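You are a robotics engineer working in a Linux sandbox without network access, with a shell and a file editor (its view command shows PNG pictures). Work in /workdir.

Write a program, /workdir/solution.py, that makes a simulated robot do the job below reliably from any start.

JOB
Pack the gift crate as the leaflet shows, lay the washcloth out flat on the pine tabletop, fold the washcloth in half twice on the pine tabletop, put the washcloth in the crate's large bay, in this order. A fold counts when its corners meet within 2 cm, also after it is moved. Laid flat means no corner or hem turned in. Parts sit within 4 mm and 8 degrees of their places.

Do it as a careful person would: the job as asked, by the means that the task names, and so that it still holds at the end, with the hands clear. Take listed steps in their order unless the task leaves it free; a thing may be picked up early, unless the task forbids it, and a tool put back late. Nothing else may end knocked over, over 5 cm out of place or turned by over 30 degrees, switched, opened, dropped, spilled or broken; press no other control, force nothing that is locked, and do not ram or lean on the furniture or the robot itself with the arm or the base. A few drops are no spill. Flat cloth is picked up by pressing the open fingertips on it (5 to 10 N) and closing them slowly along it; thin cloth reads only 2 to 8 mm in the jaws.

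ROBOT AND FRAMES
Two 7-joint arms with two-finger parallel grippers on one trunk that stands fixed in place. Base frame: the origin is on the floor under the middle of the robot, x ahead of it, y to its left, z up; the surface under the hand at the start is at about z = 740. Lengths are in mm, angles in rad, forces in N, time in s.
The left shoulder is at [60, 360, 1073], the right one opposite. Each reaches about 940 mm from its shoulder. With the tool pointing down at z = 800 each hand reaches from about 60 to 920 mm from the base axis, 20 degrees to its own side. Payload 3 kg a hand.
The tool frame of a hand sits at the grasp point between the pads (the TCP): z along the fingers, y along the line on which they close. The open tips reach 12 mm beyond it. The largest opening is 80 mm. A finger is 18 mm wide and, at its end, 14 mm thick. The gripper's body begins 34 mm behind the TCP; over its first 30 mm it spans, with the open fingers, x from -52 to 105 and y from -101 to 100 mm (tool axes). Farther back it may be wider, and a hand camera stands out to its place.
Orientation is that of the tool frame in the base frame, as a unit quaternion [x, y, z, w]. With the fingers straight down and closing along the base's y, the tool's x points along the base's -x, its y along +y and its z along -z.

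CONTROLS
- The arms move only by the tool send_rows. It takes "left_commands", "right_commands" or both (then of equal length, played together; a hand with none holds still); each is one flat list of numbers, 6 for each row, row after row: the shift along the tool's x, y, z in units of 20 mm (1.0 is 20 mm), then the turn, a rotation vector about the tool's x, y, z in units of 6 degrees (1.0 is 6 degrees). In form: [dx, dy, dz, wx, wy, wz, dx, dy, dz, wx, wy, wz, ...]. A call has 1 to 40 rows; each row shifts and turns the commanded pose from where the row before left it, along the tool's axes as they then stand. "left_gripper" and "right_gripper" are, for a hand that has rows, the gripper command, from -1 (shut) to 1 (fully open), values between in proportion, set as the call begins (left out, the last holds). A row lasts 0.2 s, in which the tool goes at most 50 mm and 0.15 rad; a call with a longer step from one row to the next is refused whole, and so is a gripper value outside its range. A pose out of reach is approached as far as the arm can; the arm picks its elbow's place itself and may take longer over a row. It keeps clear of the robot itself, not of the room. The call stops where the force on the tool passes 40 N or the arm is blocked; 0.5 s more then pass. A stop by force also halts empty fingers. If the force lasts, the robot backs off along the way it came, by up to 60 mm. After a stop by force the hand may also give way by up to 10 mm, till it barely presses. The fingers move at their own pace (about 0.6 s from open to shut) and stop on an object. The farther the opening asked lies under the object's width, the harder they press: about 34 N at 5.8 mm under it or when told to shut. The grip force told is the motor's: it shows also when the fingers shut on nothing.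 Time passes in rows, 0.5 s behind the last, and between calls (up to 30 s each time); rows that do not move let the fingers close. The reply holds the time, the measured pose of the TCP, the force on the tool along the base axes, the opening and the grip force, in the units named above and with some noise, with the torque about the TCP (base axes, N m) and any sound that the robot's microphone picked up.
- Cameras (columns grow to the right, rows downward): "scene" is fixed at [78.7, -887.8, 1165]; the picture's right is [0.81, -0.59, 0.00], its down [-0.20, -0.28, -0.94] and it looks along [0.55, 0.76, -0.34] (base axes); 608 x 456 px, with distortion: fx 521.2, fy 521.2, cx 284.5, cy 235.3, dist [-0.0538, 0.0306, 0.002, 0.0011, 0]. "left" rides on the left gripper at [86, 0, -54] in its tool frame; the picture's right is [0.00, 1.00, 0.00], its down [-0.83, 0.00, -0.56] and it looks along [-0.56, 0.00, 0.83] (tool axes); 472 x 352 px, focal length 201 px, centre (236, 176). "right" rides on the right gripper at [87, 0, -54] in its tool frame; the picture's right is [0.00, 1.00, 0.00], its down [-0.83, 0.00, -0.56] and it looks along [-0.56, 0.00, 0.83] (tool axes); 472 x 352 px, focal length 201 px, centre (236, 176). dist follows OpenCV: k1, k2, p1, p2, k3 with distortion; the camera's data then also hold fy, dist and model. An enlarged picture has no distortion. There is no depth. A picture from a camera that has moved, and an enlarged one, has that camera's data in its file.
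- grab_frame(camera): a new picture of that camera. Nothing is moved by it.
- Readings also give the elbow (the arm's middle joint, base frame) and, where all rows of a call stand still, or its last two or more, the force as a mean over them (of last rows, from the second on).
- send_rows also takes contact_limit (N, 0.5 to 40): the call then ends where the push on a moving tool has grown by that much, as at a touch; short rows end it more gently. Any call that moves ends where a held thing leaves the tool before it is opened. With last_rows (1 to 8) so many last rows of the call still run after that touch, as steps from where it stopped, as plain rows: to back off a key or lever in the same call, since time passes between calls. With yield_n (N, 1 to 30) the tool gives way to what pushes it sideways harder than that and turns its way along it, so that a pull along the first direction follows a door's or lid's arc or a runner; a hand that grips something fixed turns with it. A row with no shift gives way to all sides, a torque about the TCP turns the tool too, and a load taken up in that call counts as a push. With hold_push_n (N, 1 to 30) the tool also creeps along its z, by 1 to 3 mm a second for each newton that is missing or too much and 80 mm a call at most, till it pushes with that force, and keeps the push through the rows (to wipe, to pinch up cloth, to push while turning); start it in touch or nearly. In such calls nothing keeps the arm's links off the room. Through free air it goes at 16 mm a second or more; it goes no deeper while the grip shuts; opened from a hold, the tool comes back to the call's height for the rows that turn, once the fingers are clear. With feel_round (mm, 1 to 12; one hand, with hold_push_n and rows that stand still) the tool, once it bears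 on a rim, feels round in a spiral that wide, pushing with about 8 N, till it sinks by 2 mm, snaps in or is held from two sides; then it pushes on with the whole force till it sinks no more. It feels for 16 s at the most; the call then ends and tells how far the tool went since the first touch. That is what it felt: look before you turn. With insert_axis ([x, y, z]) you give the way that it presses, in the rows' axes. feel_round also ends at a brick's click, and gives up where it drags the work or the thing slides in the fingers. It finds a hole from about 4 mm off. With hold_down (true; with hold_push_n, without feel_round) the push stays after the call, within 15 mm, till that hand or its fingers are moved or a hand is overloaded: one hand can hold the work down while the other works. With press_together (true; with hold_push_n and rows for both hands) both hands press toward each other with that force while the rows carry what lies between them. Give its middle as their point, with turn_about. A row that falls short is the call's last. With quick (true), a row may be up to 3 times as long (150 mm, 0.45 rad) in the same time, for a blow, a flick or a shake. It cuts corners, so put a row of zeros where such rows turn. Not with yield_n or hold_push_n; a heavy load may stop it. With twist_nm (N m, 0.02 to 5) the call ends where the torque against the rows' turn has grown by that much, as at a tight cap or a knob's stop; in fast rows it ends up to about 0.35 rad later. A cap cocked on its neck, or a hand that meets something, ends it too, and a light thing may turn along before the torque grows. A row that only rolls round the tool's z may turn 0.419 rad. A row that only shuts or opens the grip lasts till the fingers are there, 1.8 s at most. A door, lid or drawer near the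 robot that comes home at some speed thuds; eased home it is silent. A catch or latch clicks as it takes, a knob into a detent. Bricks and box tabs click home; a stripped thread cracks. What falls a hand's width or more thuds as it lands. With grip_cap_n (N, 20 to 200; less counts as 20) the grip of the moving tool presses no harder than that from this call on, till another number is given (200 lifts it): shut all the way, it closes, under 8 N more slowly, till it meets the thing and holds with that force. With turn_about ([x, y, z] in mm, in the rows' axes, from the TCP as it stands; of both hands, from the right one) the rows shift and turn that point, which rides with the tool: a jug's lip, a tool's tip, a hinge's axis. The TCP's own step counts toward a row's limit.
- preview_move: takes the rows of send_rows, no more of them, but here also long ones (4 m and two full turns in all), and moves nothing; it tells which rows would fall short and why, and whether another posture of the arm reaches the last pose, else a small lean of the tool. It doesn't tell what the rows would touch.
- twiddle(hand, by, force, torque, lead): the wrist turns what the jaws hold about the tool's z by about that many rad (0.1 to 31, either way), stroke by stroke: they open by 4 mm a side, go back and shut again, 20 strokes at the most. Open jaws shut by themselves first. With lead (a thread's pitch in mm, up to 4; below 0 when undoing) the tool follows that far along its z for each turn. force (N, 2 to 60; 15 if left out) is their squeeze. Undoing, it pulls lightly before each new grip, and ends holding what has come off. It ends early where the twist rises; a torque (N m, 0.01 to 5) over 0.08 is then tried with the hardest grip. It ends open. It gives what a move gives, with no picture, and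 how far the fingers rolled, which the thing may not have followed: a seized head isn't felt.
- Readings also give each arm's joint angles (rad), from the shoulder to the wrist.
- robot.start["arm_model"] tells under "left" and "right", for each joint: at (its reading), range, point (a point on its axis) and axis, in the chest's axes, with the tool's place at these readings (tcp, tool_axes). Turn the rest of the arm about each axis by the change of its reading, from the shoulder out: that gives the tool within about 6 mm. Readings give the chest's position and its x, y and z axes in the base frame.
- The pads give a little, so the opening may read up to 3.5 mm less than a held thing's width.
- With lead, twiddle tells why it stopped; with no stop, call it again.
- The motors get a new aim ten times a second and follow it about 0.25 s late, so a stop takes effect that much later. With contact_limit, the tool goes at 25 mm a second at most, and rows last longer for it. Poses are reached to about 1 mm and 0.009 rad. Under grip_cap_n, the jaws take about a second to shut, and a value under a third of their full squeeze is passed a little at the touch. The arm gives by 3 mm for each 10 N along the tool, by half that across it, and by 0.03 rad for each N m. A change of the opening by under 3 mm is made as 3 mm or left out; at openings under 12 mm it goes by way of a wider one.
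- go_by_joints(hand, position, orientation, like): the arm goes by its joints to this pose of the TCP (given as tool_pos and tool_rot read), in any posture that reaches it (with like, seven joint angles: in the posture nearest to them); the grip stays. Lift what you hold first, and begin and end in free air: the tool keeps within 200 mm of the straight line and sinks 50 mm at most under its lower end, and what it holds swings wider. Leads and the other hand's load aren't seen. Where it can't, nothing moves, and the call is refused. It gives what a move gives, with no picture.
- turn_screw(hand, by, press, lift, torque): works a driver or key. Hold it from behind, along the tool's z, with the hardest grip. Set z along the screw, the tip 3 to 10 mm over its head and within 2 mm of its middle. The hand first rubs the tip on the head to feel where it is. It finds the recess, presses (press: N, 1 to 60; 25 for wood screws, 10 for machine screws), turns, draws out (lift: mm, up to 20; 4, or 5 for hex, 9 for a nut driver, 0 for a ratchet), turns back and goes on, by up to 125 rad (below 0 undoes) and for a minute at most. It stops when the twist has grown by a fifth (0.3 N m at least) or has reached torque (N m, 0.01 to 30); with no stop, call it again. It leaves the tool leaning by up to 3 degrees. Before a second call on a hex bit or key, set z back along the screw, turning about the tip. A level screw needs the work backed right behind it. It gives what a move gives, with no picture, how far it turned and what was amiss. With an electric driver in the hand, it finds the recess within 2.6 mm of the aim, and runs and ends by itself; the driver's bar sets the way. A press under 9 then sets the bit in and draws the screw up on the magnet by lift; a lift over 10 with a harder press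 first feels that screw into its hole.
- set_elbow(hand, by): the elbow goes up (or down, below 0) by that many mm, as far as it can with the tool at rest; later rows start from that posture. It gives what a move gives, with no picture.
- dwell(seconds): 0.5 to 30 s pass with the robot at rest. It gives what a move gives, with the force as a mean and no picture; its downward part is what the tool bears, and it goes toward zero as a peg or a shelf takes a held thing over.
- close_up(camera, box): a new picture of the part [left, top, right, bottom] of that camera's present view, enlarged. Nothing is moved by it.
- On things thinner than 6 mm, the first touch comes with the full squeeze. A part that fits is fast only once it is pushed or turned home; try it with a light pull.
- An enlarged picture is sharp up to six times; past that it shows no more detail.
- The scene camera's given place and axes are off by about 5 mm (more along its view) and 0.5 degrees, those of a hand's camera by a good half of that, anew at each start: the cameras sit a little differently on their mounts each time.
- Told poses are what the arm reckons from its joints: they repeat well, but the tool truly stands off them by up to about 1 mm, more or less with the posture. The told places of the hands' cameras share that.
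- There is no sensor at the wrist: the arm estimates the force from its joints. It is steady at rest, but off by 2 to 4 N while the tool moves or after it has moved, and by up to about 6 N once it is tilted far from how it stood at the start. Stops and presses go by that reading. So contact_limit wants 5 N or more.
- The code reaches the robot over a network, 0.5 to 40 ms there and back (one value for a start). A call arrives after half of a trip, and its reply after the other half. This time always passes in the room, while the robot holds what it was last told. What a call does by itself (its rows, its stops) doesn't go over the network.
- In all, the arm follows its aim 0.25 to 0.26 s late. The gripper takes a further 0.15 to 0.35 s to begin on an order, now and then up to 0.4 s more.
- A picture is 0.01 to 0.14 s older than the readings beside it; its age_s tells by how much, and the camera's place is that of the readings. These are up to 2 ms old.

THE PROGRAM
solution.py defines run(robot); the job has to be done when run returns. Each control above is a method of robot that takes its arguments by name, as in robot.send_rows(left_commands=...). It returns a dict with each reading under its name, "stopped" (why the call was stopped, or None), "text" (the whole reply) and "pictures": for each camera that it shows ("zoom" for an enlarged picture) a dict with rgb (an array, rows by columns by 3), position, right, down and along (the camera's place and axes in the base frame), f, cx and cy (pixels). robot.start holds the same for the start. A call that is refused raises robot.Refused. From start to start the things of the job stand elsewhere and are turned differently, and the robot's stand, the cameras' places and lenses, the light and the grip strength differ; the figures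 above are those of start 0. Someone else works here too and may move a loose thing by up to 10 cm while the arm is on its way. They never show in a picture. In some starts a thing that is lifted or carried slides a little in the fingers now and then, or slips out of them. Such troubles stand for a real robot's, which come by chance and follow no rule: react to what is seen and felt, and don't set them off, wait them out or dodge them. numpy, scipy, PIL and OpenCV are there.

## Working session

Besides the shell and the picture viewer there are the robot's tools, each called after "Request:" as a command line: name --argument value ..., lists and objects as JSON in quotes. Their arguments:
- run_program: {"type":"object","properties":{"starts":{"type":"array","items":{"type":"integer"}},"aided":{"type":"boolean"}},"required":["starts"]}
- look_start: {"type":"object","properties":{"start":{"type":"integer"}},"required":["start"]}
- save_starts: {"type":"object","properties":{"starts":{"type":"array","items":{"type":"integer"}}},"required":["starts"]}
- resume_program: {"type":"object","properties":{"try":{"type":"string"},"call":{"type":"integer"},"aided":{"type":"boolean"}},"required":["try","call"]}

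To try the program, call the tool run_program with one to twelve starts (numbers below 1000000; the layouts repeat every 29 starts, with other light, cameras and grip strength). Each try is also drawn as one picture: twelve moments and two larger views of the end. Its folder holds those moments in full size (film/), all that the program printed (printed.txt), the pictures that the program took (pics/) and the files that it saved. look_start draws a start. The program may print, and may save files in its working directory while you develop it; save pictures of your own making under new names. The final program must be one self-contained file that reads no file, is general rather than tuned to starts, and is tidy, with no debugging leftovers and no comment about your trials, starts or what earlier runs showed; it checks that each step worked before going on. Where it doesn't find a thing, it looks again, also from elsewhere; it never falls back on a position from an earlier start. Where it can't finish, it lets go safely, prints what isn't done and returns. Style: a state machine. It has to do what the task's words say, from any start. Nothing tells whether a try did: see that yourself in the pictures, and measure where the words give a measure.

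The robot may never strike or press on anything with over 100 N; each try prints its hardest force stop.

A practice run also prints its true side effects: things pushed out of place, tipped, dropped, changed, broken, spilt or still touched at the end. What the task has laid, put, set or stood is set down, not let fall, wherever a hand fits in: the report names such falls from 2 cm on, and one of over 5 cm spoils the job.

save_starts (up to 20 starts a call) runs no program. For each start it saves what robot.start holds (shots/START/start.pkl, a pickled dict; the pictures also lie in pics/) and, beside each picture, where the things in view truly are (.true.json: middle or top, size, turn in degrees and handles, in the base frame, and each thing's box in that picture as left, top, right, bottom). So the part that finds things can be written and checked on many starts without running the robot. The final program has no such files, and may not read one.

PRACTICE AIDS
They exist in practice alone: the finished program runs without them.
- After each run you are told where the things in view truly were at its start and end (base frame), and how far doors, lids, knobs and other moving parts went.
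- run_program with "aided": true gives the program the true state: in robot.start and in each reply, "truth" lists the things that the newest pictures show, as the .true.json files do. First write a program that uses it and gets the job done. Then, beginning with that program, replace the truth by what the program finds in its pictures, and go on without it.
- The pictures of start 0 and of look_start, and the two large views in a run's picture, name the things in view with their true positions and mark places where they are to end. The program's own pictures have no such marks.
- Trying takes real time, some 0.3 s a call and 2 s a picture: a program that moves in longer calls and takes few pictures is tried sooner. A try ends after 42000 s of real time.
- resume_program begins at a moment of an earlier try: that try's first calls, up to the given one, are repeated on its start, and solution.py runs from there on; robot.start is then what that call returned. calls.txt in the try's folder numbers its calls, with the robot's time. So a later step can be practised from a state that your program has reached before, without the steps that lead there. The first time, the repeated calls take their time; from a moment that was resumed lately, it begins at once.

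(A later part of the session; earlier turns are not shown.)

Request:
run_program --starts '[0,1,3,12,18,19,27,29,30,32,41,47]' --aided true

```text
start 0: the program ran to its end; ended at 51 s after 30 calls; force stops 0; side effects: none; picture: runs/007_start0/film.png
truly, at the start (base frame, mm): crate divider middle [552.0, -238.0, 771.0], turned -4.0 degrees; bubble bath bottle middle [559.0, -401.0, 782.0], turned -49.0 degrees; lip balm middle [371.0, -346.0, 769.0], turned 141.0 degrees; guest soap middle [638.0, -341.0, 760.0], turned -145.0 degrees; gift ball middle [451.0, -398.0, 765.0], turned 143.0 degrees; gift ball middle [539.0, -325.0, 765.0], turned 0.0 degrees; gift ball middle [400.0, -239.0, 765.0], turned -77.0 degrees; washcloth middle [616.0, 261.0, 759.0], its own corners [[591.0, 371.0, 743.0], [555.0, 265.0, 743.0], [688.0, 100.0, 743.0], [717.0, 313.0, 744.0]], 35% lying open; pine tabletop top [648.0, -10.0, 740.0], turned -90.0 degrees; crate's large bay top [492.0, -75.0, 745.0], turned -90.0 degrees; pine gift crate middle [556.0, -75.0, 760.0], turned -90.0 degrees; divider rest middle [552.0, -238.0, 749.0], turned -94.0 degrees; leaflet middle [832.0, -200.0, 873.0], turned -90.0 degrees; light switch rocker middle [934.0, -380.0, 1193.0], turned to 7.0 degrees (shut -7.0, open 7.0)
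truly, at the end (base frame, mm): crate divider middle [552.0, -238.0, 771.0], turned -4.0 degrees; bubble bath bottle middle [559.0, -401.0, 782.0], turned -49.0 degrees; lip balm middle [371.0, -346.0, 769.0], turned 141.0 degrees; guest soap middle [638.0, -341.0, 760.0], turned -145.0 degrees; gift ball middle [451.0, -398.0, 765.0], turned 143.0 degrees; gift ball middle [539.0, -325.0, 765.0], turned 0.0 degrees; gift ball middle [400.0, -239.0, 765.0], turned -77.0 degrees; washcloth middle [644.0, 231.0, 756.0], its own corners [[580.0, 351.0, 743.0], [578.0, 226.0, 743.0], [705.0, 83.0, 749.0], [750.0, 281.0, 745.0]], 35% lying open; pine tabletop top [648.0, -10.0, 740.0], turned -90.0 degrees; crate's large bay top [492.0, -75.0, 745.0], turned -90.0 degrees; divider rest middle [552.0, -238.0, 749.0], turned -94.0 degrees; pine gift crate middle [556.0, -75.0, 760.0], turned -90.0 degrees; leaflet middle [822.0, -10.0, 531.0], turned -90.0 degrees; leaflet middle [832.0, -200.0, 873.0], turned -90.0 degrees; light switch rocker middle [934.0, -380.0, 1193.0], turned to 7.0 degrees (shut -7.0, open 7.0)
truly, parts that move: light switch rocker turns from -7 (shut) to 7 (open) degrees: 7 at the start, 7 to 7 on the way, 7 at the end
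s now the measured one
        cloth [[580,351,743],[578,226,743],[705,83,749],[750,281,745]] 0.35 796.0 
RES corner 3 yaw 0 t 5.5 gap 5.7 0.0 corner rel [39. -1. 65.] LOST
  #28 close_up {'camera': 'scene', 'box': [188, 166, 257, 218]}
  #29 t49.9 L[2] [726.0,268.1,765.6] y-154.5 l[0.0,-0.1] F[-1.8,-0.1,-0.4] g0.0 
  #30 t51.2 L[1] [725.3,268.3,765.0] y-154.5 l[0.0,-0.1] F[-1.3,0.7,-2.0] g49.9

start 1: the program ran to its end; ended at 50 s after 30 calls; force stops 0; side effects: face cloth is still touched; picture: runs/007_start1/film.png
truly, at the start (base frame, mm): crate divider middle [414.0, -280.0, 771.0], turned -5.0 degrees; bubble bath bottle middle [516.0, -386.0, 782.0], turned 3.0 degrees; lip balm middle [576.0, -344.0, 769.0], turned 27.0 degrees; guest soap middle [610.0, -295.0, 760.0], turned -12.0 degrees; gift ball middle [362.0, -450.0, 765.0], turned -147.0 degrees; gift ball middle [578.0, -425.0, 765.0], turned -75.0 degrees; gift ball middle [360.0, -369.0, 765.0], turned -42.0 degrees; washcloth middle [561.0, 172.0, 758.0], its own corners [[558.0, 283.0, 743.0], [501.0, 186.0, 743.0], [591.0, 1.0, 743.0], [675.0, 207.0, 744.0]], 37% lying open; pine tabletop top [598.0, -60.0, 740.0], turned -90.0 degrees; crate's large bay top [442.0, -125.0, 745.0], turned -90.0 degrees; light switch rocker middle [884.0, -430.0, 1193.0], turned to 7.0 degrees (shut -7.0, open 7.0); leaflet middle [782.0, -250.0, 873.0], turned -90.0 degrees; divider rest middle [414.0, -280.0, 749.0], turned -95.0 degrees; pine gift crate middle [506.0, -125.0, 760.0], turned -90.0 degrees
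truly, at the end (base frame, mm): crate divider middle [414.0, -280.0, 771.0], turned -5.0 degrees; bubble bath bottle middle [516.0, -386.0, 782.0], turned 3.0 degrees; lip balm middle [576.0, -344.0, 769.0], turned 27.0 degrees; guest soap middle [610.0, -295.0, 760.0], turned -12.0 degrees; gift ball middle [362.0, -450.0, 765.0], turned -147.0 degrees; gift ball middle [578.0, -425.0, 765.0], turned -75.0 degrees; gift ball middle [360.0, -369.0, 765.0], turned -42.0 degrees; washcloth middle [661.0, 173.0, 756.0], its own corners [[588.0, 251.0, 743.0], [661.0, 98.0, 743.0], [763.0, 133.0, 746.0], [736.0, 247.0, 743.0]], 26% lying open; pine tabletop top [598.0, -60.0, 740.0], turned -90.0 degrees; crate's large bay top [442.0, -125.0, 745.0], turned -90.0 degrees; pine gift crate middle [506.0, -125.0, 760.0], turned -90.0 degrees; light switch rocker middle [884.0, -430.0, 1193.0], turned to 7.0 degrees (shut -7.0, open 7.0); leaflet middle [782.0, -250.0, 873.0], turned -90.0 degrees; divider rest middle [414.0, -280.0, 749.0], turned -95.0 degrees; leaflet middle [772.0, -60.0, 531.0], turned -90.0 degrees
truly, parts that move: light switch rocker turns from -7 (shut) to 7 (open) degrees: 7 at the start, 7 to 7 on the way, 7 at the end
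5.] None
  #28 close_up {'camera': 'scene', 'box': [204, 127, 275, 180]}
  #29 t47.6 L[5] [682.7,167.9,770.3] y-152.9 l[0.5,-0.0] F[-4.9,1.7,17.1] g15.5 
        cloth [[589,250,743],[662,98,743],[754,143,745],[738,230,743]] 0.24 793.0 
  #30 t50.3 L[1] [683.7,167.3,773.0] y-152.9 l[0.6,0.0] F[-0.8,1.0,1.5] g50.4 
        cloth [[588,251,743],[661,98,743],[763,133,746],[736,247,743]] 0.26 796.0

start 3: the program ran to its end; ended at 44 s after 30 calls; force stops 0; side effects: face cloth is still touched; picture: runs/007_start3/film.png
truly, at the start (base frame, mm): crate divider middle [529.0, -230.0, 771.0], turned -7.0 degrees; bubble bath bottle middle [531.0, -342.0, 782.0], turned -22.0 degrees; lip balm middle [394.0, -315.0, 769.0], turned -159.0 degrees; guest soap middle [633.0, -303.0, 760.0], turned -127.0 degrees; gift ball middle [382.0, -388.0, 765.0], turned -42.0 degrees; gift ball middle [607.0, -390.0, 765.0], turned 98.0 degrees; gift ball middle [460.0, -297.0, 765.0], turned -177.0 degrees; washcloth middle [537.0, 279.0, 758.0], its own corners [[522.0, 375.0, 743.0], [474.0, 275.0, 743.0], [621.0, 121.0, 743.0], [629.0, 342.0, 744.0]], 37% lying open; pine tabletop top [648.0, -10.0, 740.0], turned -90.0 degrees; crate's large bay top [492.0, -75.0, 745.0], turned -90.0 degrees; pine gift crate middle [556.0, -75.0, 760.0], turned -90.0 degrees; divider rest middle [529.0, -230.0, 749.0], turned -97.0 degrees; leaflet middle [832.0, -200.0, 873.0], turned -90.0 degrees
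truly, at the end (base frame, mm): crate divider middle [529.0, -230.0, 771.0], turned -7.0 degrees; bubble bath bottle middle [531.0, -342.0, 782.0], turned -22.0 degrees; lip balm middle [394.0, -315.0, 769.0], turned -159.0 degrees; guest soap middle [633.0, -303.0, 760.0], turned -127.0 degrees; gift ball middle [382.0, -388.0, 765.0], turned -42.0 degrees; gift ball middle [607.0, -390.0, 765.0], turned 98.0 degrees; gift ball middle [460.0, -297.0, 765.0], turned -177.0 degrees; washcloth middle [582.0, 275.0, 759.0], its own corners [[510.0, 366.0, 744.0], [521.0, 231.0, 743.0], [689.0, 307.0, 743.0], [667.0, 282.0, 742.0]], 29% lying open; pine tabletop top [648.0, -10.0, 740.0], turned -90.0 degrees; crate's large bay top [492.0, -75.0, 745.0], turned -90.0 degrees; divider rest middle [529.0, -230.0, 749.0], turned -97.0 degrees; pine gift crate middle [556.0, -75.0, 760.0], turned -90.0 degrees
165.] None
  #28 close_up {'camera': 'scene', 'box': [42, 167, 151, 248]}
  #29 t42.5 L[5] [652.7,308.2,766.2] y27.4 l[0.2,-0.2] F[-0.1,-0.5,1.0] g4.4 
        cloth [[509,365,744],[522,231,743],[677,327,743],[661,299,741]] 0.27 802.0 
  #30 t43.8 L[1] [652.7,308.8,765.8] y27.5 l[0.1,-0.3] F[-0.3,-0.2,0.2] g50.0 
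        cloth [[510,366,744],[521,231,743],[689,307,743],[667,282,742]] 0.29 800.0

start 12: the program ran to its end; ended at 59 s after 30 calls; force stops 0; side effects: face cloth is still touched; picture: runs/007_start12/film.png
truly, at the start (base frame, mm): crate divider middle [568.0, -225.0, 771.0], turned -1.0 degrees; bubble bath bottle middle [624.0, -306.0, 782.0], turned 64.0 degrees; lip balm middle [700.0, -259.0, 769.0], turned 155.0 degrees; guest soap middle [643.0, -392.0, 760.0], turned -131.0 degrees; gift ball middle [394.0, -367.0, 765.0], turned -89.0 degrees; gift ball middle [505.0, -313.0, 765.0], turned -57.0 degrees; gift ball middle [410.0, -291.0, 765.0], turned -54.0 degrees; washcloth middle [515.0, 276.0, 759.0], its own corners [[533.0, 366.0, 743.0], [453.0, 290.0, 743.0], [540.0, 103.0, 743.0], [623.0, 309.0, 745.0]], 36% lying open; pine tabletop top [648.0, -10.0, 740.0], turned -90.0 degrees; crate's large bay top [492.0, -75.0, 745.0], turned -90.0 degrees; pine gift crate middle [556.0, -75.0, 760.0], turned -90.0 degrees; divider rest middle [568.0, -225.0, 749.0], turned -91.0 degrees; leaflet middle [832.0, -200.0, 873.0], turned -90.0 degrees
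truly, at the end (base frame, mm): crate divider middle [568.0, -225.0, 771.0], turned -1.0 degrees; bubble bath bottle middle [624.0, -306.0, 782.0], turned 64.0 degrees; lip balm middle [700.0, -259.0, 769.0], turned 155.0 degrees; guest soap middle [643.0, -392.0, 760.0], turned -131.0 degrees; gift ball middle [394.0, -367.0, 765.0], turned -89.0 degrees; gift ball middle [505.0, -313.0, 765.0], turned -57.0 degrees; gift ball middle [410.0, -291.0, 765.0], turned -54.0 degrees; washcloth middle [561.0, 223.0, 758.0], its own corners [[542.0, 285.0, 743.0], [517.0, 138.0, 744.0], [640.0, 167.0, 743.0], [555.0, 263.0, 743.0]], 25% lying open; pine tabletop top [648.0, -10.0, 740.0], turned -90.0 degrees; crate's large bay top [492.0, -75.0, 745.0], turned -90.0 degrees; pine gift crate middle [556.0, -75.0, 760.0], turned -90.0 degrees; divider rest middle [568.0, -225.0, 749.0], turned -91.0 degrees; leaflet middle [832.0, -200.0, 873.0], turned -90.0 degrees; leaflet middle [822.0, -10.0, 531.0], turned -90.0 degrees
 None
  #28 close_up {'camera': 'scene', 'box': [161, 141, 228, 191]}
  #29 t56.8 L[5] [592.4,230.3,768.4] y-170.7 l[-0.0,0.3] F[-1.4,1.5,10.8] g11.1 
        cloth [[544,284,743],[528,143,744],[639,183,743],[558,264,743]] 0.23 794.0 
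  #30 t59.2 L[1] [593.0,230.5,770.4] y-170.8 l[-0.0,0.2] F[-0.8,1.0,3.1] g50.0 
        cloth [[542,285,743],[517,138,744],[640,167,743],[555,263,743]] 0.25 799.0

start 18: the program ran to its end; ended at 51 s after 30 calls; force stops 0; side effects: face cloth is still touched; picture: runs/007_start18/film.png
truly, at the start (base frame, mm): crate divider middle [550.0, -233.0, 771.0], turned 3.0 degrees; bubble bath bottle middle [541.0, -388.0, 782.0], turned -124.0 degrees; lip balm middle [548.0, -289.0, 769.0], turned 47.0 degrees; guest soap middle [626.0, -349.0, 760.0], turned -175.0 degrees; gift ball middle [404.0, -381.0, 765.0], turned 165.0 degrees; gift ball middle [648.0, -421.0, 765.0], turned 108.0 degrees; gift ball middle [402.0, -274.0, 765.0], turned -47.0 degrees; washcloth middle [590.0, 250.0, 759.0], its own corners [[563.0, 345.0, 743.0], [525.0, 239.0, 743.0], [696.0, 108.0, 743.0], [680.0, 326.0, 744.0]], 39% lying open; pine tabletop top [648.0, -10.0, 740.0], turned -90.0 degrees; crate's large bay top [492.0, -75.0, 745.0], turned -90.0 degrees; divider rest middle [550.0, -233.0, 749.0], turned -87.0 degrees; pine gift crate middle [556.0, -75.0, 760.0], turned -90.0 degrees
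truly, at the end (base frame, mm): crate divider middle [550.0, -233.0, 771.0], turned 3.0 degrees; bubble bath bottle middle [541.0, -388.0, 782.0], turned -124.0 degrees; lip balm middle [548.0, -289.0, 769.0], turned 47.0 degrees; guest soap middle [626.0, -349.0, 760.0], turned -175.0 degrees; gift ball middle [404.0, -381.0, 765.0], turned 165.0 degrees; gift ball middle [648.0, -421.0, 765.0], turned 108.0 degrees; gift ball middle [402.0, -274.0, 765.0], turned -47.0 degrees; washcloth middle [649.0, 251.0, 756.0], its own corners [[618.0, 323.0, 744.0], [629.0, 162.0, 744.0], [775.0, 240.0, 744.0], [678.0, 251.0, 743.0]], 28% lying open; pine tabletop top [648.0, -10.0, 740.0], turned -90.0 degrees; crate's large bay top [492.0, -75.0, 745.0], turned -90.0 degrees; pine gift crate middle [556.0, -75.0, 760.0], turned -90.0 degrees; divider rest middle [550.0, -233.0, 749.0], turned -87.0 degrees; leaflet middle [822.0, -10.0, 531.0], turned -90.0 degrees
1.] None
  #28 close_up {'camera': 'scene', 'box': [211, 168, 263, 207]}
  #29 t48.6 L[5] [688.2,261.7,771.3] y-146.4 l[0.3,0.2] F[-0.7,2.2,14.9] g2.4 
        cloth [[633,307,743],[629,161,744],[759,252,743],[690,233,742]] 0.24 797.0 
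  #30 t51.2 L[1] [690.7,261.8,775.1] y-146.2 l[0.4,0.2] F[2.0,-0.3,4.7] g50.0 
        cloth [[618,323,744],[629,162,744],[775,240,744],[678,251,743]] 0.28 798.0

start 19: the program ran to its end; ended at 54 s after 30 calls; force stops 0; side effects: face cloth is still touched; picture: runs/007_start19/film.png
truly, at the start (base frame, mm): crate divider middle [555.0, -279.0, 771.0], turned 2.0 degrees; bubble bath bottle middle [670.0, -378.0, 782.0], turned -34.0 degrees; lip balm middle [590.0, -462.0, 769.0], turned -118.0 degrees; guest soap middle [591.0, -394.0, 760.0], turned -118.0 degrees; gift ball middle [406.0, -326.0, 765.0], turned -111.0 degrees; gift ball middle [513.0, -360.0, 765.0], turned -90.0 degrees; gift ball middle [427.0, -423.0, 765.0], turned 38.0 degrees; washcloth middle [569.0, 198.0, 759.0], its own corners [[593.0, 291.0, 743.0], [508.0, 222.0, 743.0], [576.0, 22.0, 743.0], [677.0, 213.0, 743.0]], 37% lying open; pine tabletop top [648.0, -60.0, 740.0], turned -90.0 degrees; crate's large bay top [492.0, -125.0, 745.0], turned -90.0 degrees; divider rest middle [555.0, -279.0, 749.0], turned -88.0 degrees; pine gift crate middle [556.0, -125.0, 760.0], turned -90.0 degrees; leaflet middle [832.0, -250.0, 873.0], turned -90.0 degrees; light switch rocker middle [934.0, -430.0, 1193.0], turned to 7.0 degrees (shut -7.0, open 7.0)
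truly, at the end (base frame, mm): crate divider middle [555.0, -279.0, 771.0], turned 2.0 degrees; bubble bath bottle middle [670.0, -378.0, 782.0], turned -34.0 degrees; lip balm middle [590.0, -462.0, 769.0], turned -118.0 degrees; guest soap middle [591.0, -394.0, 760.0], turned -118.0 degrees; gift ball middle [406.0, -326.0, 765.0], turned -111.0 degrees; gift ball middle [513.0, -360.0, 765.0], turned -90.0 degrees; gift ball middle [427.0, -423.0, 765.0], turned 38.0 degrees; washcloth middle [637.0, 153.0, 753.0], its own corners [[616.0, 266.0, 743.0], [530.0, 159.0, 744.0], [647.0, 8.0, 743.0], [734.0, 163.0, 777.0]], 41% lying open; pine tabletop top [648.0, -60.0, 740.0], turned -90.0 degrees; crate's large bay top [492.0, -125.0, 745.0], turned -90.0 degrees; divider rest middle [555.0, -279.0, 749.0], turned -88.0 degrees; pine gift crate middle [556.0, -125.0, 760.0], turned -90.0 degrees; leaflet middle [832.0, -250.0, 873.0], turned -90.0 degrees; leaflet middle [822.0, -60.0, 531.0], turned -90.0 degrees
truly, parts that move: light switch rocker turns from -7 (shut) to 7 (open) degrees: 7 at the start, 7 to 7 on the way, 7 at the end
 -11.] None
  #28 close_up {'camera': 'scene', 'box': [37, 129, 152, 214]}
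  #29 t52.6 L[5] [716.8,163.3,767.1] y-157.2 l[-0.0,0.2] F[0.4,-1.4,2.8] g4.2 
        cloth [[614,265,743],[530,159,744],[650,15,743],[733,170,778]] 0.39 780.0 
  #30 t54.0 L[1] [716.9,163.9,765.6] y-157.3 l[-0.0,0.1] F[0.0,-1.0,1.7] g49.8 
        cloth [[616,266,743],[530,159,744],[647,8,743],[734,163,777]] 0.41 779.0

start 27: the program ran to its end; ended at 60 s after 30 calls; force stops 0; side effects: face cloth is still touched; picture: runs/007_start27/film.png
truly, at the start (base frame, mm): crate divider middle [502.0, -273.0, 771.0], turned 4.0 degrees; bubble bath bottle middle [611.0, -360.0, 782.0], turned 179.0 degrees; lip balm middle [704.0, -447.0, 769.0], turned -43.0 degrees; guest soap middle [661.0, -307.0, 760.0], turned 17.0 degrees; gift ball middle [462.0, -361.0, 765.0], turned -88.0 degrees; gift ball middle [394.0, -448.0, 765.0], turned -77.0 degrees; gift ball middle [496.0, -441.0, 765.0], turned -67.0 degrees; washcloth middle [566.0, 202.0, 758.0], its own corners [[545.0, 289.0, 743.0], [504.0, 195.0, 743.0], [666.0, 57.0, 743.0], [658.0, 274.0, 744.0]], 36% lying open; pine tabletop top [648.0, -60.0, 740.0], turned -90.0 degrees; crate's large bay top [492.0, -125.0, 745.0], turned -90.0 degrees; divider rest middle [502.0, -273.0, 749.0], turned -86.0 degrees; pine gift crate middle [556.0, -125.0, 760.0], turned -90.0 degrees; leaflet middle [832.0, -250.0, 873.0], turned -90.0 degrees; light switch rocker middle [934.0, -430.0, 1193.0], turned to 7.0 degrees (shut -7.0, open 7.0)
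truly, at the end (base frame, mm): crate divider middle [502.0, -273.0, 771.0], turned 4.0 degrees; bubble bath bottle middle [611.0, -360.0, 782.0], turned 179.0 degrees; lip balm middle [704.0, -447.0, 769.0], turned -43.0 degrees; guest soap middle [661.0, -307.0, 760.0], turned 17.0 degrees; gift ball middle [462.0, -361.0, 765.0], turned -88.0 degrees; gift ball middle [394.0, -448.0, 765.0], turned -77.0 degrees; gift ball middle [496.0, -441.0, 765.0], turned -67.0 degrees; washcloth middle [673.0, 202.0, 753.0], its own corners [[631.0, 255.0, 744.0], [579.0, 144.0, 744.0], [820.0, 119.0, 743.0], [757.0, 247.0, 758.0]], 47% lying open; pine tabletop top [648.0, -60.0, 740.0], turned -90.0 degrees; crate's large bay top [492.0, -125.0, 745.0], turned -90.0 degrees; divider rest middle [502.0, -273.0, 749.0], turned -86.0 degrees; leaflet middle [832.0, -250.0, 873.0], turned -90.0 degrees; pine gift crate middle [556.0, -125.0, 760.0], turned -90.0 degrees; light switch rocker middle [934.0, -430.0, 1193.0], turned to 7.0 degrees (shut -7.0, open 7.0); leaflet middle [822.0, -60.0, 531.0], turned -90.0 degrees
truly, parts that move: light switch rocker turns from -7 (shut) to 7 (open) degrees: 7 at the start, 7 to 7 on the way, 7 at the end
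] None
  #28 close_up {'camera': 'scene', 'box': [196, 103, 265, 155]}
  #29 t54.4 L[5] [728.8,237.7,766.0] y-138.3 l[-0.1,-0.0] F[0.0,0.2,2.8] g4.6 
        cloth [[631,255,745],[579,144,744],[819,137,743],[751,248,776]] 0.45 785.0 
  #30 t59.9 L[1] [728.8,238.0,764.8] y-138.7 l[-0.1,-0.0] F[-0.1,0.8,1.6] g50.2 
        cloth [[631,255,744],[579,144,744],[820,119,743],[757,247,758]] 0.47 785.0

start 29: the program ran to its end; ended at 44 s after 30 calls; force stops 0; side effects: face cloth is still touched; picture: runs/007_start29/film.png
truly, at the start (base frame, mm): crate divider middle [552.0, -239.0, 771.0], turned -4.0 degrees; bubble bath bottle middle [559.0, -401.0, 782.0], turned -49.0 degrees; lip balm middle [371.0, -346.0, 769.0], turned 141.0 degrees; guest soap middle [638.0, -342.0, 760.0], turned -145.0 degrees; gift ball middle [451.0, -399.0, 765.0], turned 143.0 degrees; gift ball middle [539.0, -325.0, 765.0], turned 0.0 degrees; gift ball middle [400.0, -240.0, 765.0], turned -77.0 degrees; washcloth middle [616.0, 260.0, 759.0], its own corners [[591.0, 371.0, 743.0], [556.0, 265.0, 743.0], [688.0, 100.0, 743.0], [717.0, 312.0, 744.0]], 35% lying open; pine tabletop top [648.0, -10.0, 740.0], turned -90.0 degrees; crate's large bay top [492.0, -75.0, 745.0], turned -90.0 degrees; divider rest middle [552.0, -239.0, 749.0], turned -94.0 degrees; pine gift crate middle [556.0, -75.0, 760.0], turned -90.0 degrees; leaflet middle [832.0, -200.0, 873.0], turned -90.0 degrees
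truly, at the end (base frame, mm): crate divider middle [552.0, -239.0, 771.0], turned -4.0 degrees; bubble bath bottle middle [559.0, -401.0, 782.0], turned -49.0 degrees; lip balm middle [371.0, -346.0, 769.0], turned 141.0 degrees; guest soap middle [638.0, -342.0, 760.0], turned -145.0 degrees; gift ball middle [451.0, -399.0, 765.0], turned 143.0 degrees; gift ball middle [539.0, -325.0, 765.0], turned 0.0 degrees; gift ball middle [400.0, -240.0, 765.0], turned -77.0 degrees; washcloth middle [720.0, 246.0, 747.0], its own corners [[690.0, 431.0, 742.0], [577.0, 217.0, 744.0], [824.0, 104.0, 743.0], [800.0, 304.0, 766.0]], 68% lying open; pine tabletop top [648.0, -10.0, 740.0], turned -90.0 degrees; crate's large bay top [492.0, -75.0, 745.0], turned -90.0 degrees; divider rest middle [552.0, -239.0, 749.0], turned -94.0 degrees; pine gift crate middle [556.0, -75.0, 760.0], turned -90.0 degrees; leaflet middle [832.0, -200.0, 873.0], turned -90.0 degrees; leaflet middle [822.0, -10.0, 531.0], turned -90.0 degrees
. 3.] None
  #28 close_up {'camera': 'scene', 'box': [217, 137, 283, 187]}
  #29 t42.2 L[5] [799.5,289.2,767.6] y-49.9 l[0.4,0.1] F[-0.6,-0.8,0.9] g3.5 
        cloth [[687,433,742],[577,217,744],[824,106,743],[800,290,765]] 0.7 769.0 
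  #30 t43.7 L[1] [798.9,289.2,765.8] y-49.9 l[0.2,-0.1] F[0.2,-0.1,1.5] g49.9 
        cloth [[690,431,742],[577,217,744],[824,104,743],[800,304,766]] 0.68 772.0

start 30: the program ran to its end; ended at 45 s after 33 calls; force stops 0; side effects: face cloth is still touched; picture: runs/007_start30/film.png
truly, at the start (base frame, mm): crate divider middle [414.0, -280.0, 771.0], turned -5.0 degrees; bubble bath bottle middle [516.0, -386.0, 782.0], turned 3.0 degrees; lip balm middle [576.0, -344.0, 769.0], turned 27.0 degrees; guest soap middle [610.0, -295.0, 760.0], turned -12.0 degrees; gift ball middle [362.0, -450.0, 765.0], turned -147.0 degrees; gift ball middle [577.0, -425.0, 765.0], turned -75.0 degrees; gift ball middle [360.0, -369.0, 765.0], turned -42.0 degrees; washcloth middle [561.0, 172.0, 758.0], its own corners [[558.0, 283.0, 743.0], [501.0, 185.0, 743.0], [591.0, 1.0, 743.0], [675.0, 206.0, 744.0]], 37% lying open; pine tabletop top [598.0, -60.0, 740.0], turned -90.0 degrees; crate's large bay top [442.0, -125.0, 745.0], turned -90.0 degrees; pine gift crate middle [506.0, -125.0, 760.0], turned -90.0 degrees; divider rest middle [414.0, -280.0, 749.0], turned -95.0 degrees; leaflet middle [782.0, -250.0, 873.0], turned -90.0 degrees; light switch rocker middle [884.0, -430.0, 1193.0], turned to 7.0 degrees (shut -7.0, open 7.0)
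truly, at the end (base frame, mm): crate divider middle [414.0, -280.0, 771.0], turned -5.0 degrees; bubble bath bottle middle [516.0, -386.0, 782.0], turned 3.0 degrees; lip balm middle [576.0, -344.0, 769.0], turned 27.0 degrees; guest soap middle [610.0, -295.0, 760.0], turned -12.0 degrees; gift ball middle [362.0, -450.0, 765.0], turned -147.0 degrees; gift ball middle [577.0, -425.0, 765.0], turned -75.0 degrees; gift ball middle [360.0, -369.0, 765.0], turned -42.0 degrees; washcloth middle [615.0, 205.0, 754.0], its own corners [[565.0, 306.0, 743.0], [530.0, 212.0, 765.0], [711.0, 58.0, 743.0], [671.0, 287.0, 745.0]], 50% lying open; pine tabletop top [598.0, -60.0, 740.0], turned -90.0 degrees; crate's large bay top [441.0, -135.0, 745.0], turned -92.0 degrees; divider rest middle [414.0, -280.0, 749.0], turned -95.0 degrees; leaflet middle [782.0, -250.0, 873.0], turned -90.0 degrees; light switch rocker middle [884.0, -430.0, 1193.0], turned to 7.0 degrees (shut -7.0, open 7.0); pine gift crate middle [505.0, -138.0, 760.0], turned -92.0 degrees; leaflet middle [772.0, -60.0, 531.0], turned -90.0 degrees
truly, parts that move: light switch rocker turns from -7 (shut) to 7 (open) degrees: 7 at the start, 7 to 7 on the way, 7 at the end
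 1. 7.] None
  #31 close_up {'camera': 'scene', 'box': [200, 123, 263, 170]}
  #32 t43.3 L[5] [691.8,253.3,764.3] y-44.3 l[0.1,0.3] F[-0.5,-0.5,1.7] g5.6 
        cloth [[565,306,743],[530,214,763],[712,60,743],[692,255,758]] 0.52 792.0 
  #33 t44.8 L[1] [691.9,253.3,764.8] y-44.3 l[0.1,0.2] F[-0.9,-0.5,1.5] g49.7 
        cloth [[565,306,743],[530,212,765],[711,58,743],[671,287,745]] 0.5 793.0

start 32: the program ran to its end; ended at 47 s after 30 calls; force stops 0; side effects: face cloth is still touched; picture: runs/007_start32/film.png
truly, at the start (base frame, mm): crate divider middle [529.0, -230.0, 771.0], turned -7.0 degrees; bubble bath bottle middle [530.0, -342.0, 782.0], turned -22.0 degrees; lip balm middle [393.0, -315.0, 769.0], turned -159.0 degrees; guest soap middle [633.0, -303.0, 760.0], turned -127.0 degrees; gift ball middle [382.0, -388.0, 765.0], turned -43.0 degrees; gift ball middle [607.0, -390.0, 765.0], turned 98.0 degrees; gift ball middle [460.0, -297.0, 765.0], turned -177.0 degrees; washcloth middle [538.0, 279.0, 758.0], its own corners [[522.0, 374.0, 743.0], [474.0, 275.0, 743.0], [621.0, 120.0, 743.0], [629.0, 342.0, 744.0]], 37% lying open; pine tabletop top [648.0, -10.0, 740.0], turned -90.0 degrees; crate's large bay top [492.0, -75.0, 745.0], turned -90.0 degrees; divider rest middle [529.0, -230.0, 749.0], turned -97.0 degrees; leaflet middle [832.0, -200.0, 873.0], turned -90.0 degrees; pine gift crate middle [556.0, -75.0, 760.0], turned -90.0 degrees; light switch rocker middle [934.0, -380.0, 1193.0], turned to 7.0 degrees (shut -7.0, open 7.0)
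truly, at the end (base frame, mm): crate divider middle [529.0, -230.0, 771.0], turned -7.0 degrees; bubble bath bottle middle [530.0, -342.0, 782.0], turned -22.0 degrees; lip balm middle [393.0, -315.0, 769.0], turned -159.0 degrees; guest soap middle [633.0, -303.0, 760.0], turned -127.0 degrees; gift ball middle [382.0, -388.0, 765.0], turned -43.0 degrees; gift ball middle [607.0, -390.0, 765.0], turned 98.0 degrees; gift ball middle [460.0, -297.0, 765.0], turned -177.0 degrees; washcloth middle [615.0, 317.0, 754.0], its own corners [[556.0, 357.0, 743.0], [522.0, 209.0, 744.0], [683.0, 228.0, 755.0], [657.0, 332.0, 755.0]], 41% lying open; pine tabletop top [648.0, -10.0, 740.0], turned -90.0 degrees; crate's large bay top [492.0, -75.0, 745.0], turned -90.0 degrees; divider rest middle [529.0, -230.0, 749.0], turned -97.0 degrees; leaflet middle [832.0, -200.0, 873.0], turned -90.0 degrees; pine gift crate middle [556.0, -75.0, 760.0], turned -90.0 degrees; light switch rocker middle [934.0, -380.0, 1193.0], turned to 7.0 degrees (shut -7.0, open 7.0)
truly, parts that move: light switch rocker turns from -7 (shut) to 7 (open) degrees: 7 at the start, 7 to 7 on the way, 7 at the end
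.] None
  #28 close_up {'camera': 'scene', 'box': [165, 135, 228, 182]}
  #29 t44.3 L[5] [638.8,312.5,769.5] y-62.5 l[-0.2,0.1] F[-1.8,-0.4,9.1] g7.8 
        cloth [[556,357,743],[521,209,744],[682,228,755],[649,324,754]] 0.39 791.0 
  #30 t47.0 L[1] [638.8,312.2,771.2] y-62.4 l[-0.2,0.3] F[-1.4,0.2,-0.5] g49.9 
        cloth [[556,357,743],[522,209,744],[683,228,755],[657,332,755]] 0.41 791.0

start 41: the program ran to its end; ended at 58 s after 33 calls; force stops 0; side effects: face cloth is still touched; picture: runs/007_start41/film.png
truly, at the start (base frame, mm): crate divider middle [568.0, -225.0, 771.0], turned -1.0 degrees; bubble bath bottle middle [624.0, -306.0, 782.0], turned 64.0 degrees; lip balm middle [700.0, -259.0, 769.0], turned 155.0 degrees; guest soap middle [643.0, -392.0, 760.0], turned -131.0 degrees; gift ball middle [394.0, -367.0, 765.0], turned -89.0 degrees; gift ball middle [505.0, -313.0, 765.0], turned -57.0 degrees; gift ball middle [410.0, -291.0, 765.0], turned -54.0 degrees; washcloth middle [515.0, 276.0, 759.0], its own corners [[533.0, 366.0, 743.0], [453.0, 290.0, 743.0], [540.0, 103.0, 743.0], [623.0, 308.0, 745.0]], 36% lying open; pine tabletop top [648.0, -10.0, 740.0], turned -90.0 degrees; crate's large bay top [492.0, -75.0, 745.0], turned -90.0 degrees; divider rest middle [568.0, -225.0, 749.0], turned -91.0 degrees; pine gift crate middle [556.0, -75.0, 760.0], turned -90.0 degrees; leaflet middle [832.0, -200.0, 873.0], turned -90.0 degrees
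truly, at the end (base frame, mm): crate divider middle [568.0, -225.0, 771.0], turned -1.0 degrees; bubble bath bottle middle [624.0, -306.0, 782.0], turned 64.0 degrees; lip balm middle [700.0, -259.0, 769.0], turned 155.0 degrees; guest soap middle [643.0, -392.0, 760.0], turned -131.0 degrees; gift ball middle [394.0, -367.0, 765.0], turned -89.0 degrees; gift ball middle [505.0, -313.0, 765.0], turned -57.0 degrees; gift ball middle [410.0, -291.0, 765.0], turned -54.0 degrees; washcloth middle [576.0, 253.0, 756.0], its own corners [[545.0, 354.0, 749.0], [497.0, 213.0, 743.0], [702.0, 221.0, 752.0], [681.0, 289.0, 743.0]], 28% lying open; pine tabletop top [648.0, -10.0, 740.0], turned -90.0 degrees; crate's large bay top [492.0, -75.0, 745.0], turned -90.0 degrees; pine gift crate middle [556.0, -75.0, 760.0], turned -90.0 degrees; divider rest middle [568.0, -225.0, 749.0], turned -91.0 degrees; leaflet middle [832.0, -200.0, 873.0], turned -90.0 degrees; leaflet middle [822.0, -10.0, 531.0], turned -90.0 degrees
] None
  #31 close_up {'camera': 'scene', 'box': [69, 150, 183, 236]}
  #32 t54.5 L[6] [616.5,253.2,767.9] y-193.6 l[0.0,-0.0] F[-3.3,-0.3,15.1] g7.8 
        cloth [[545,354,749],[499,211,744],[704,237,753],[678,288,743]] 0.25 788.0 
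  #33 t57.6 L[1] [617.6,252.6,770.6] y-193.7 l[0.1,-0.1] F[0.5,-0.9,5.1] g49.4 
        cloth [[545,354,749],[497,213,743],[702,221,752],[681,289,743]] 0.28 787.0

start 47: the program ran to its end; ended at 54 s after 30 calls; force stops 0; side effects: face cloth is still touched; picture: runs/007_start47/film.png
truly, at the start (base frame, mm): crate divider middle [550.0, -232.0, 771.0], turned 3.0 degrees; bubble bath bottle middle [542.0, -388.0, 782.0], turned -124.0 degrees; lip balm middle [548.0, -289.0, 769.0], turned 47.0 degrees; guest soap middle [627.0, -349.0, 760.0], turned -175.0 degrees; gift ball middle [405.0, -381.0, 765.0], turned 165.0 degrees; gift ball middle [648.0, -421.0, 765.0], turned 108.0 degrees; gift ball middle [402.0, -274.0, 765.0], turned -46.0 degrees; washcloth middle [590.0, 251.0, 759.0], its own corners [[563.0, 346.0, 743.0], [525.0, 239.0, 743.0], [695.0, 108.0, 743.0], [679.0, 326.0, 744.0]], 39% lying open; pine tabletop top [648.0, -10.0, 740.0], turned -90.0 degrees; crate's large bay top [492.0, -75.0, 745.0], turned -90.0 degrees; divider rest middle [550.0, -232.0, 749.0], turned -87.0 degrees; pine gift crate middle [556.0, -75.0, 760.0], turned -90.0 degrees; leaflet middle [832.0, -200.0, 873.0], turned -90.0 degrees
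truly, at the end (base frame, mm): crate divider middle [550.0, -232.0, 771.0], turned 3.0 degrees; bubble bath bottle middle [542.0, -388.0, 782.0], turned -124.0 degrees; lip balm middle [548.0, -289.0, 769.0], turned 47.0 degrees; guest soap middle [627.0, -349.0, 760.0], turned -175.0 degrees; gift ball middle [405.0, -381.0, 765.0], turned 165.0 degrees; gift ball middle [648.0, -421.0, 765.0], turned 108.0 degrees; gift ball middle [402.0, -274.0, 765.0], turned -46.0 degrees; washcloth middle [686.0, 275.0, 749.0], its own corners [[639.0, 428.0, 743.0], [598.0, 184.0, 744.0], [834.0, 222.0, 743.0], [754.0, 294.0, 755.0]], 54% lying open; pine tabletop top [648.0, -10.0, 740.0], turned -90.0 degrees; crate's large bay top [492.0, -75.0, 745.0], turned -90.0 degrees; divider rest middle [550.0, -232.0, 749.0], turned -87.0 degrees; pine gift crate middle [556.0, -75.0, 760.0], turned -90.0 degrees; leaflet middle [832.0, -200.0, 873.0], turned -90.0 degrees
8.] None
  #28 close_up {'camera': 'scene', 'box': [188, 90, 259, 144]}
  #29 t52.3 L[5] [746.3,284.0,767.4] y-115.5 l[0.3,0.0] F[-2.4,-1.4,4.9] g4.1 
        cloth [[664,422,743],[599,184,744],[819,237,743],[767,290,754]] 0.51 778.0 
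  #30 t54.1 L[1] [747.2,283.8,767.6] y-115.5 l[0.0,0.2] F[-0.5,-2.6,3.0] g49.6 
        cloth [[639,428,743],[598,184,744],[834,222,743],[754,294,755]] 0.54 778.0
```

```bash
cd /workdir; for s in 0 1 3 12 18 19 27 29 30 32 41 47; do d=runs/007_start$s; echo $d $(stat -c %y $d/solution.py $d/printed.txt | cut -c12-19); grep -e VAR -e RES $d/printed.txt | cut -c1-200; done
```

```text
runs/007_start0 11:49:15 11:56:24
VAR (0, 44, 34, 7, 200, 0)
RES corner 3 yaw 0 t 3.5 gap 0.0 0.0 corner rel [47.  4. 69.] LOST
RES corner 2 yaw -180 t 2.1 gap 4.2 3.9 corner rel [-34.   2.   1.] None
RES corner 3 yaw 0 t 5.5 gap 5.7 0.0 corner rel [39. -1. 65.] LOST
runs/007_start1 11:49:15 11:59:20
VAR (0, 60, 42, 7, 200, 0)
RES corner 3 yaw 0 t 3.1 gap 4.6 4.6 corner rel [44. 11. 25.] None
RES corner 2 yaw -180 t 2.3 gap 12.4 10.7 corner rel [-40. -17.  18.] None
RES corner 3 yaw 0 t 2.0 gap 18.0 15.4 corner rel [ 78. -13.  45.] None
runs/007_start3 11:49:15 11:57:45
VAR (180, 60, 42, 7, 200, 0)
RES corner 3 yaw -180 t 2.7 gap 3.8 3.6 corner rel [-48.  -4.  18.] None
RES corner 2 yaw 180 t 5.5 gap 6.3 6.1 corner rel [-38.  -2.  -2.] None
RES corner 3 yaw -180 t 2.6 gap 4.6 4.4 corner rel [ -9. -22. 165.] None
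runs/007_start12 11:48:23 11:59:13
VAR (0, 76, 45, 7, 200, 0)
RES corner 3 yaw 0 t 5.5 gap 0.7 0.0 corner rel [58. -8. 62.] LOST
RES corner 2 yaw -180 t 5.5 gap 6.7 6.3 corner rel [-37.   4. -23.] None
RES corner 3 yaw 0 t 3.3 gap 11.5 11.1 corner rel [ -3. -46. 136.] None
runs/007_start18 11:49:13 11:57:38
VAR (0, 60, 42, 10, 40, 0)
RES corner 3 yaw 0 t 5.5 gap 3.5 0.0 corner rel [57.  3. 69.] LOST
RES corner 2 yaw -180 t 2.9 gap 4.9 4.6 corner rel [-36.  10. -10.] None
RES corner 3 yaw 0 t 1.6 gap 2.7 2.4 corner rel [  9.  31. 191.] None
runs/007_start19 11:48:23 11:56:41
VAR (0, 60, 28, 5, 200, 0)
RES corner 3 yaw 0 t 2.7 gap 4.1 4.1 corner rel [31.  7.  7.] None
RES corner 2 yaw 180 t 2.9 gap 4.4 4.4 corner rel [-27.  -1. -12.] None
RES corner 3 yaw 0 t 3.3 gap 4.2 4.2 corner rel [ 18.  -1. -11.] None
runs/007_start27 11:48:23 11:59:10
VAR (0, 76, 32, 3, 200, 0)
RES corner 3 yaw 0 t 5.5 gap 7.6 4.6 corner rel [ 19.  -1. -14.] None
RES corner 2 yaw -180 t 5.6 gap 6.5 6.5 corner rel [-33.  -6. -10.] None
RES corner 3 yaw 0 t 2.9 gap 4.6 4.6 corner rel [ 24.   7. -10.] None
runs/007_start29 11:48:24 11:55:50
VAR (90, 50, 20, 7, 200, 0)
RES corner 3 yaw 90 t 5.5 gap 7.0 6.6 corner rel [ 2.  3. 14.] None
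RES corner 2 yaw -90 t 1.9 gap 3.9 3.5 corner rel [-0. -0. 12.] None
RES corner 3 yaw 90 t 1.9 gap 3.9 3.5 corner rel [1. 1. 3.] None
runs/007_start30 11:49:13 11:56:14
VAR (90, 64, 24, 7, 200, 1)
RES corner 3 yaw 90 t 3.6 gap 2.4 2.4 corner rel [ 3. -0.  4.] None
RES corner 2 yaw -90 t 3.0 gap 0.0 0.0 corner rel [ -1. -22. 196.] None
RES corner 3 yaw 90 t 3.3 gap 5.9 5.6 corner rel [1. 1. 7.] None
runs/007_start32 11:48:24 11:57:07
VAR (90, 44, 34, 7, 200, 0)
RES corner 3 yaw 90 t 5.5 gap 7.0 6.6 corner rel [ 1. 10. 24.] None
RES corner 2 yaw -90 t 5.5 gap 0.0 0.0 corner rel [ -3. -41.  70.] LOST
RES corner 3 yaw 90 t 1.9 gap 8.6 8.2 corner rel [ 0. 13. 30.] None
runs/007_start41 11:49:16 12:00:03
VAR (0, 60, 42, 7, 200, 1)
RES corner 3 yaw 0 t 4.4 gap 4.7 4.4 corner rel [ 37. -10.  42.] None
RES corner 2 yaw 180 t 3.9 gap 7.0 6.5 corner rel [-40.  10.  -8.] None
RES corner 3 yaw 0 t 3.4 gap 7.8 7.8 corner rel [ 67. -49.  86.] None
runs/007_start47 11:48:24 11:58:01
VAR (45, 56, 34, 7, 200, 0)
RES corner 3 yaw 45 t 2.3 gap 4.8 4.8 corner rel [25.  8. 31.] None
RES corner 2 yaw -135 t 2.3 gap 5.1 5.1 corner rel [-24.  -3.  11.] None
RES corner 3 yaw 45 t 5.6 gap 7.8 4.1 corner rel [16.  7. 28.] None
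```

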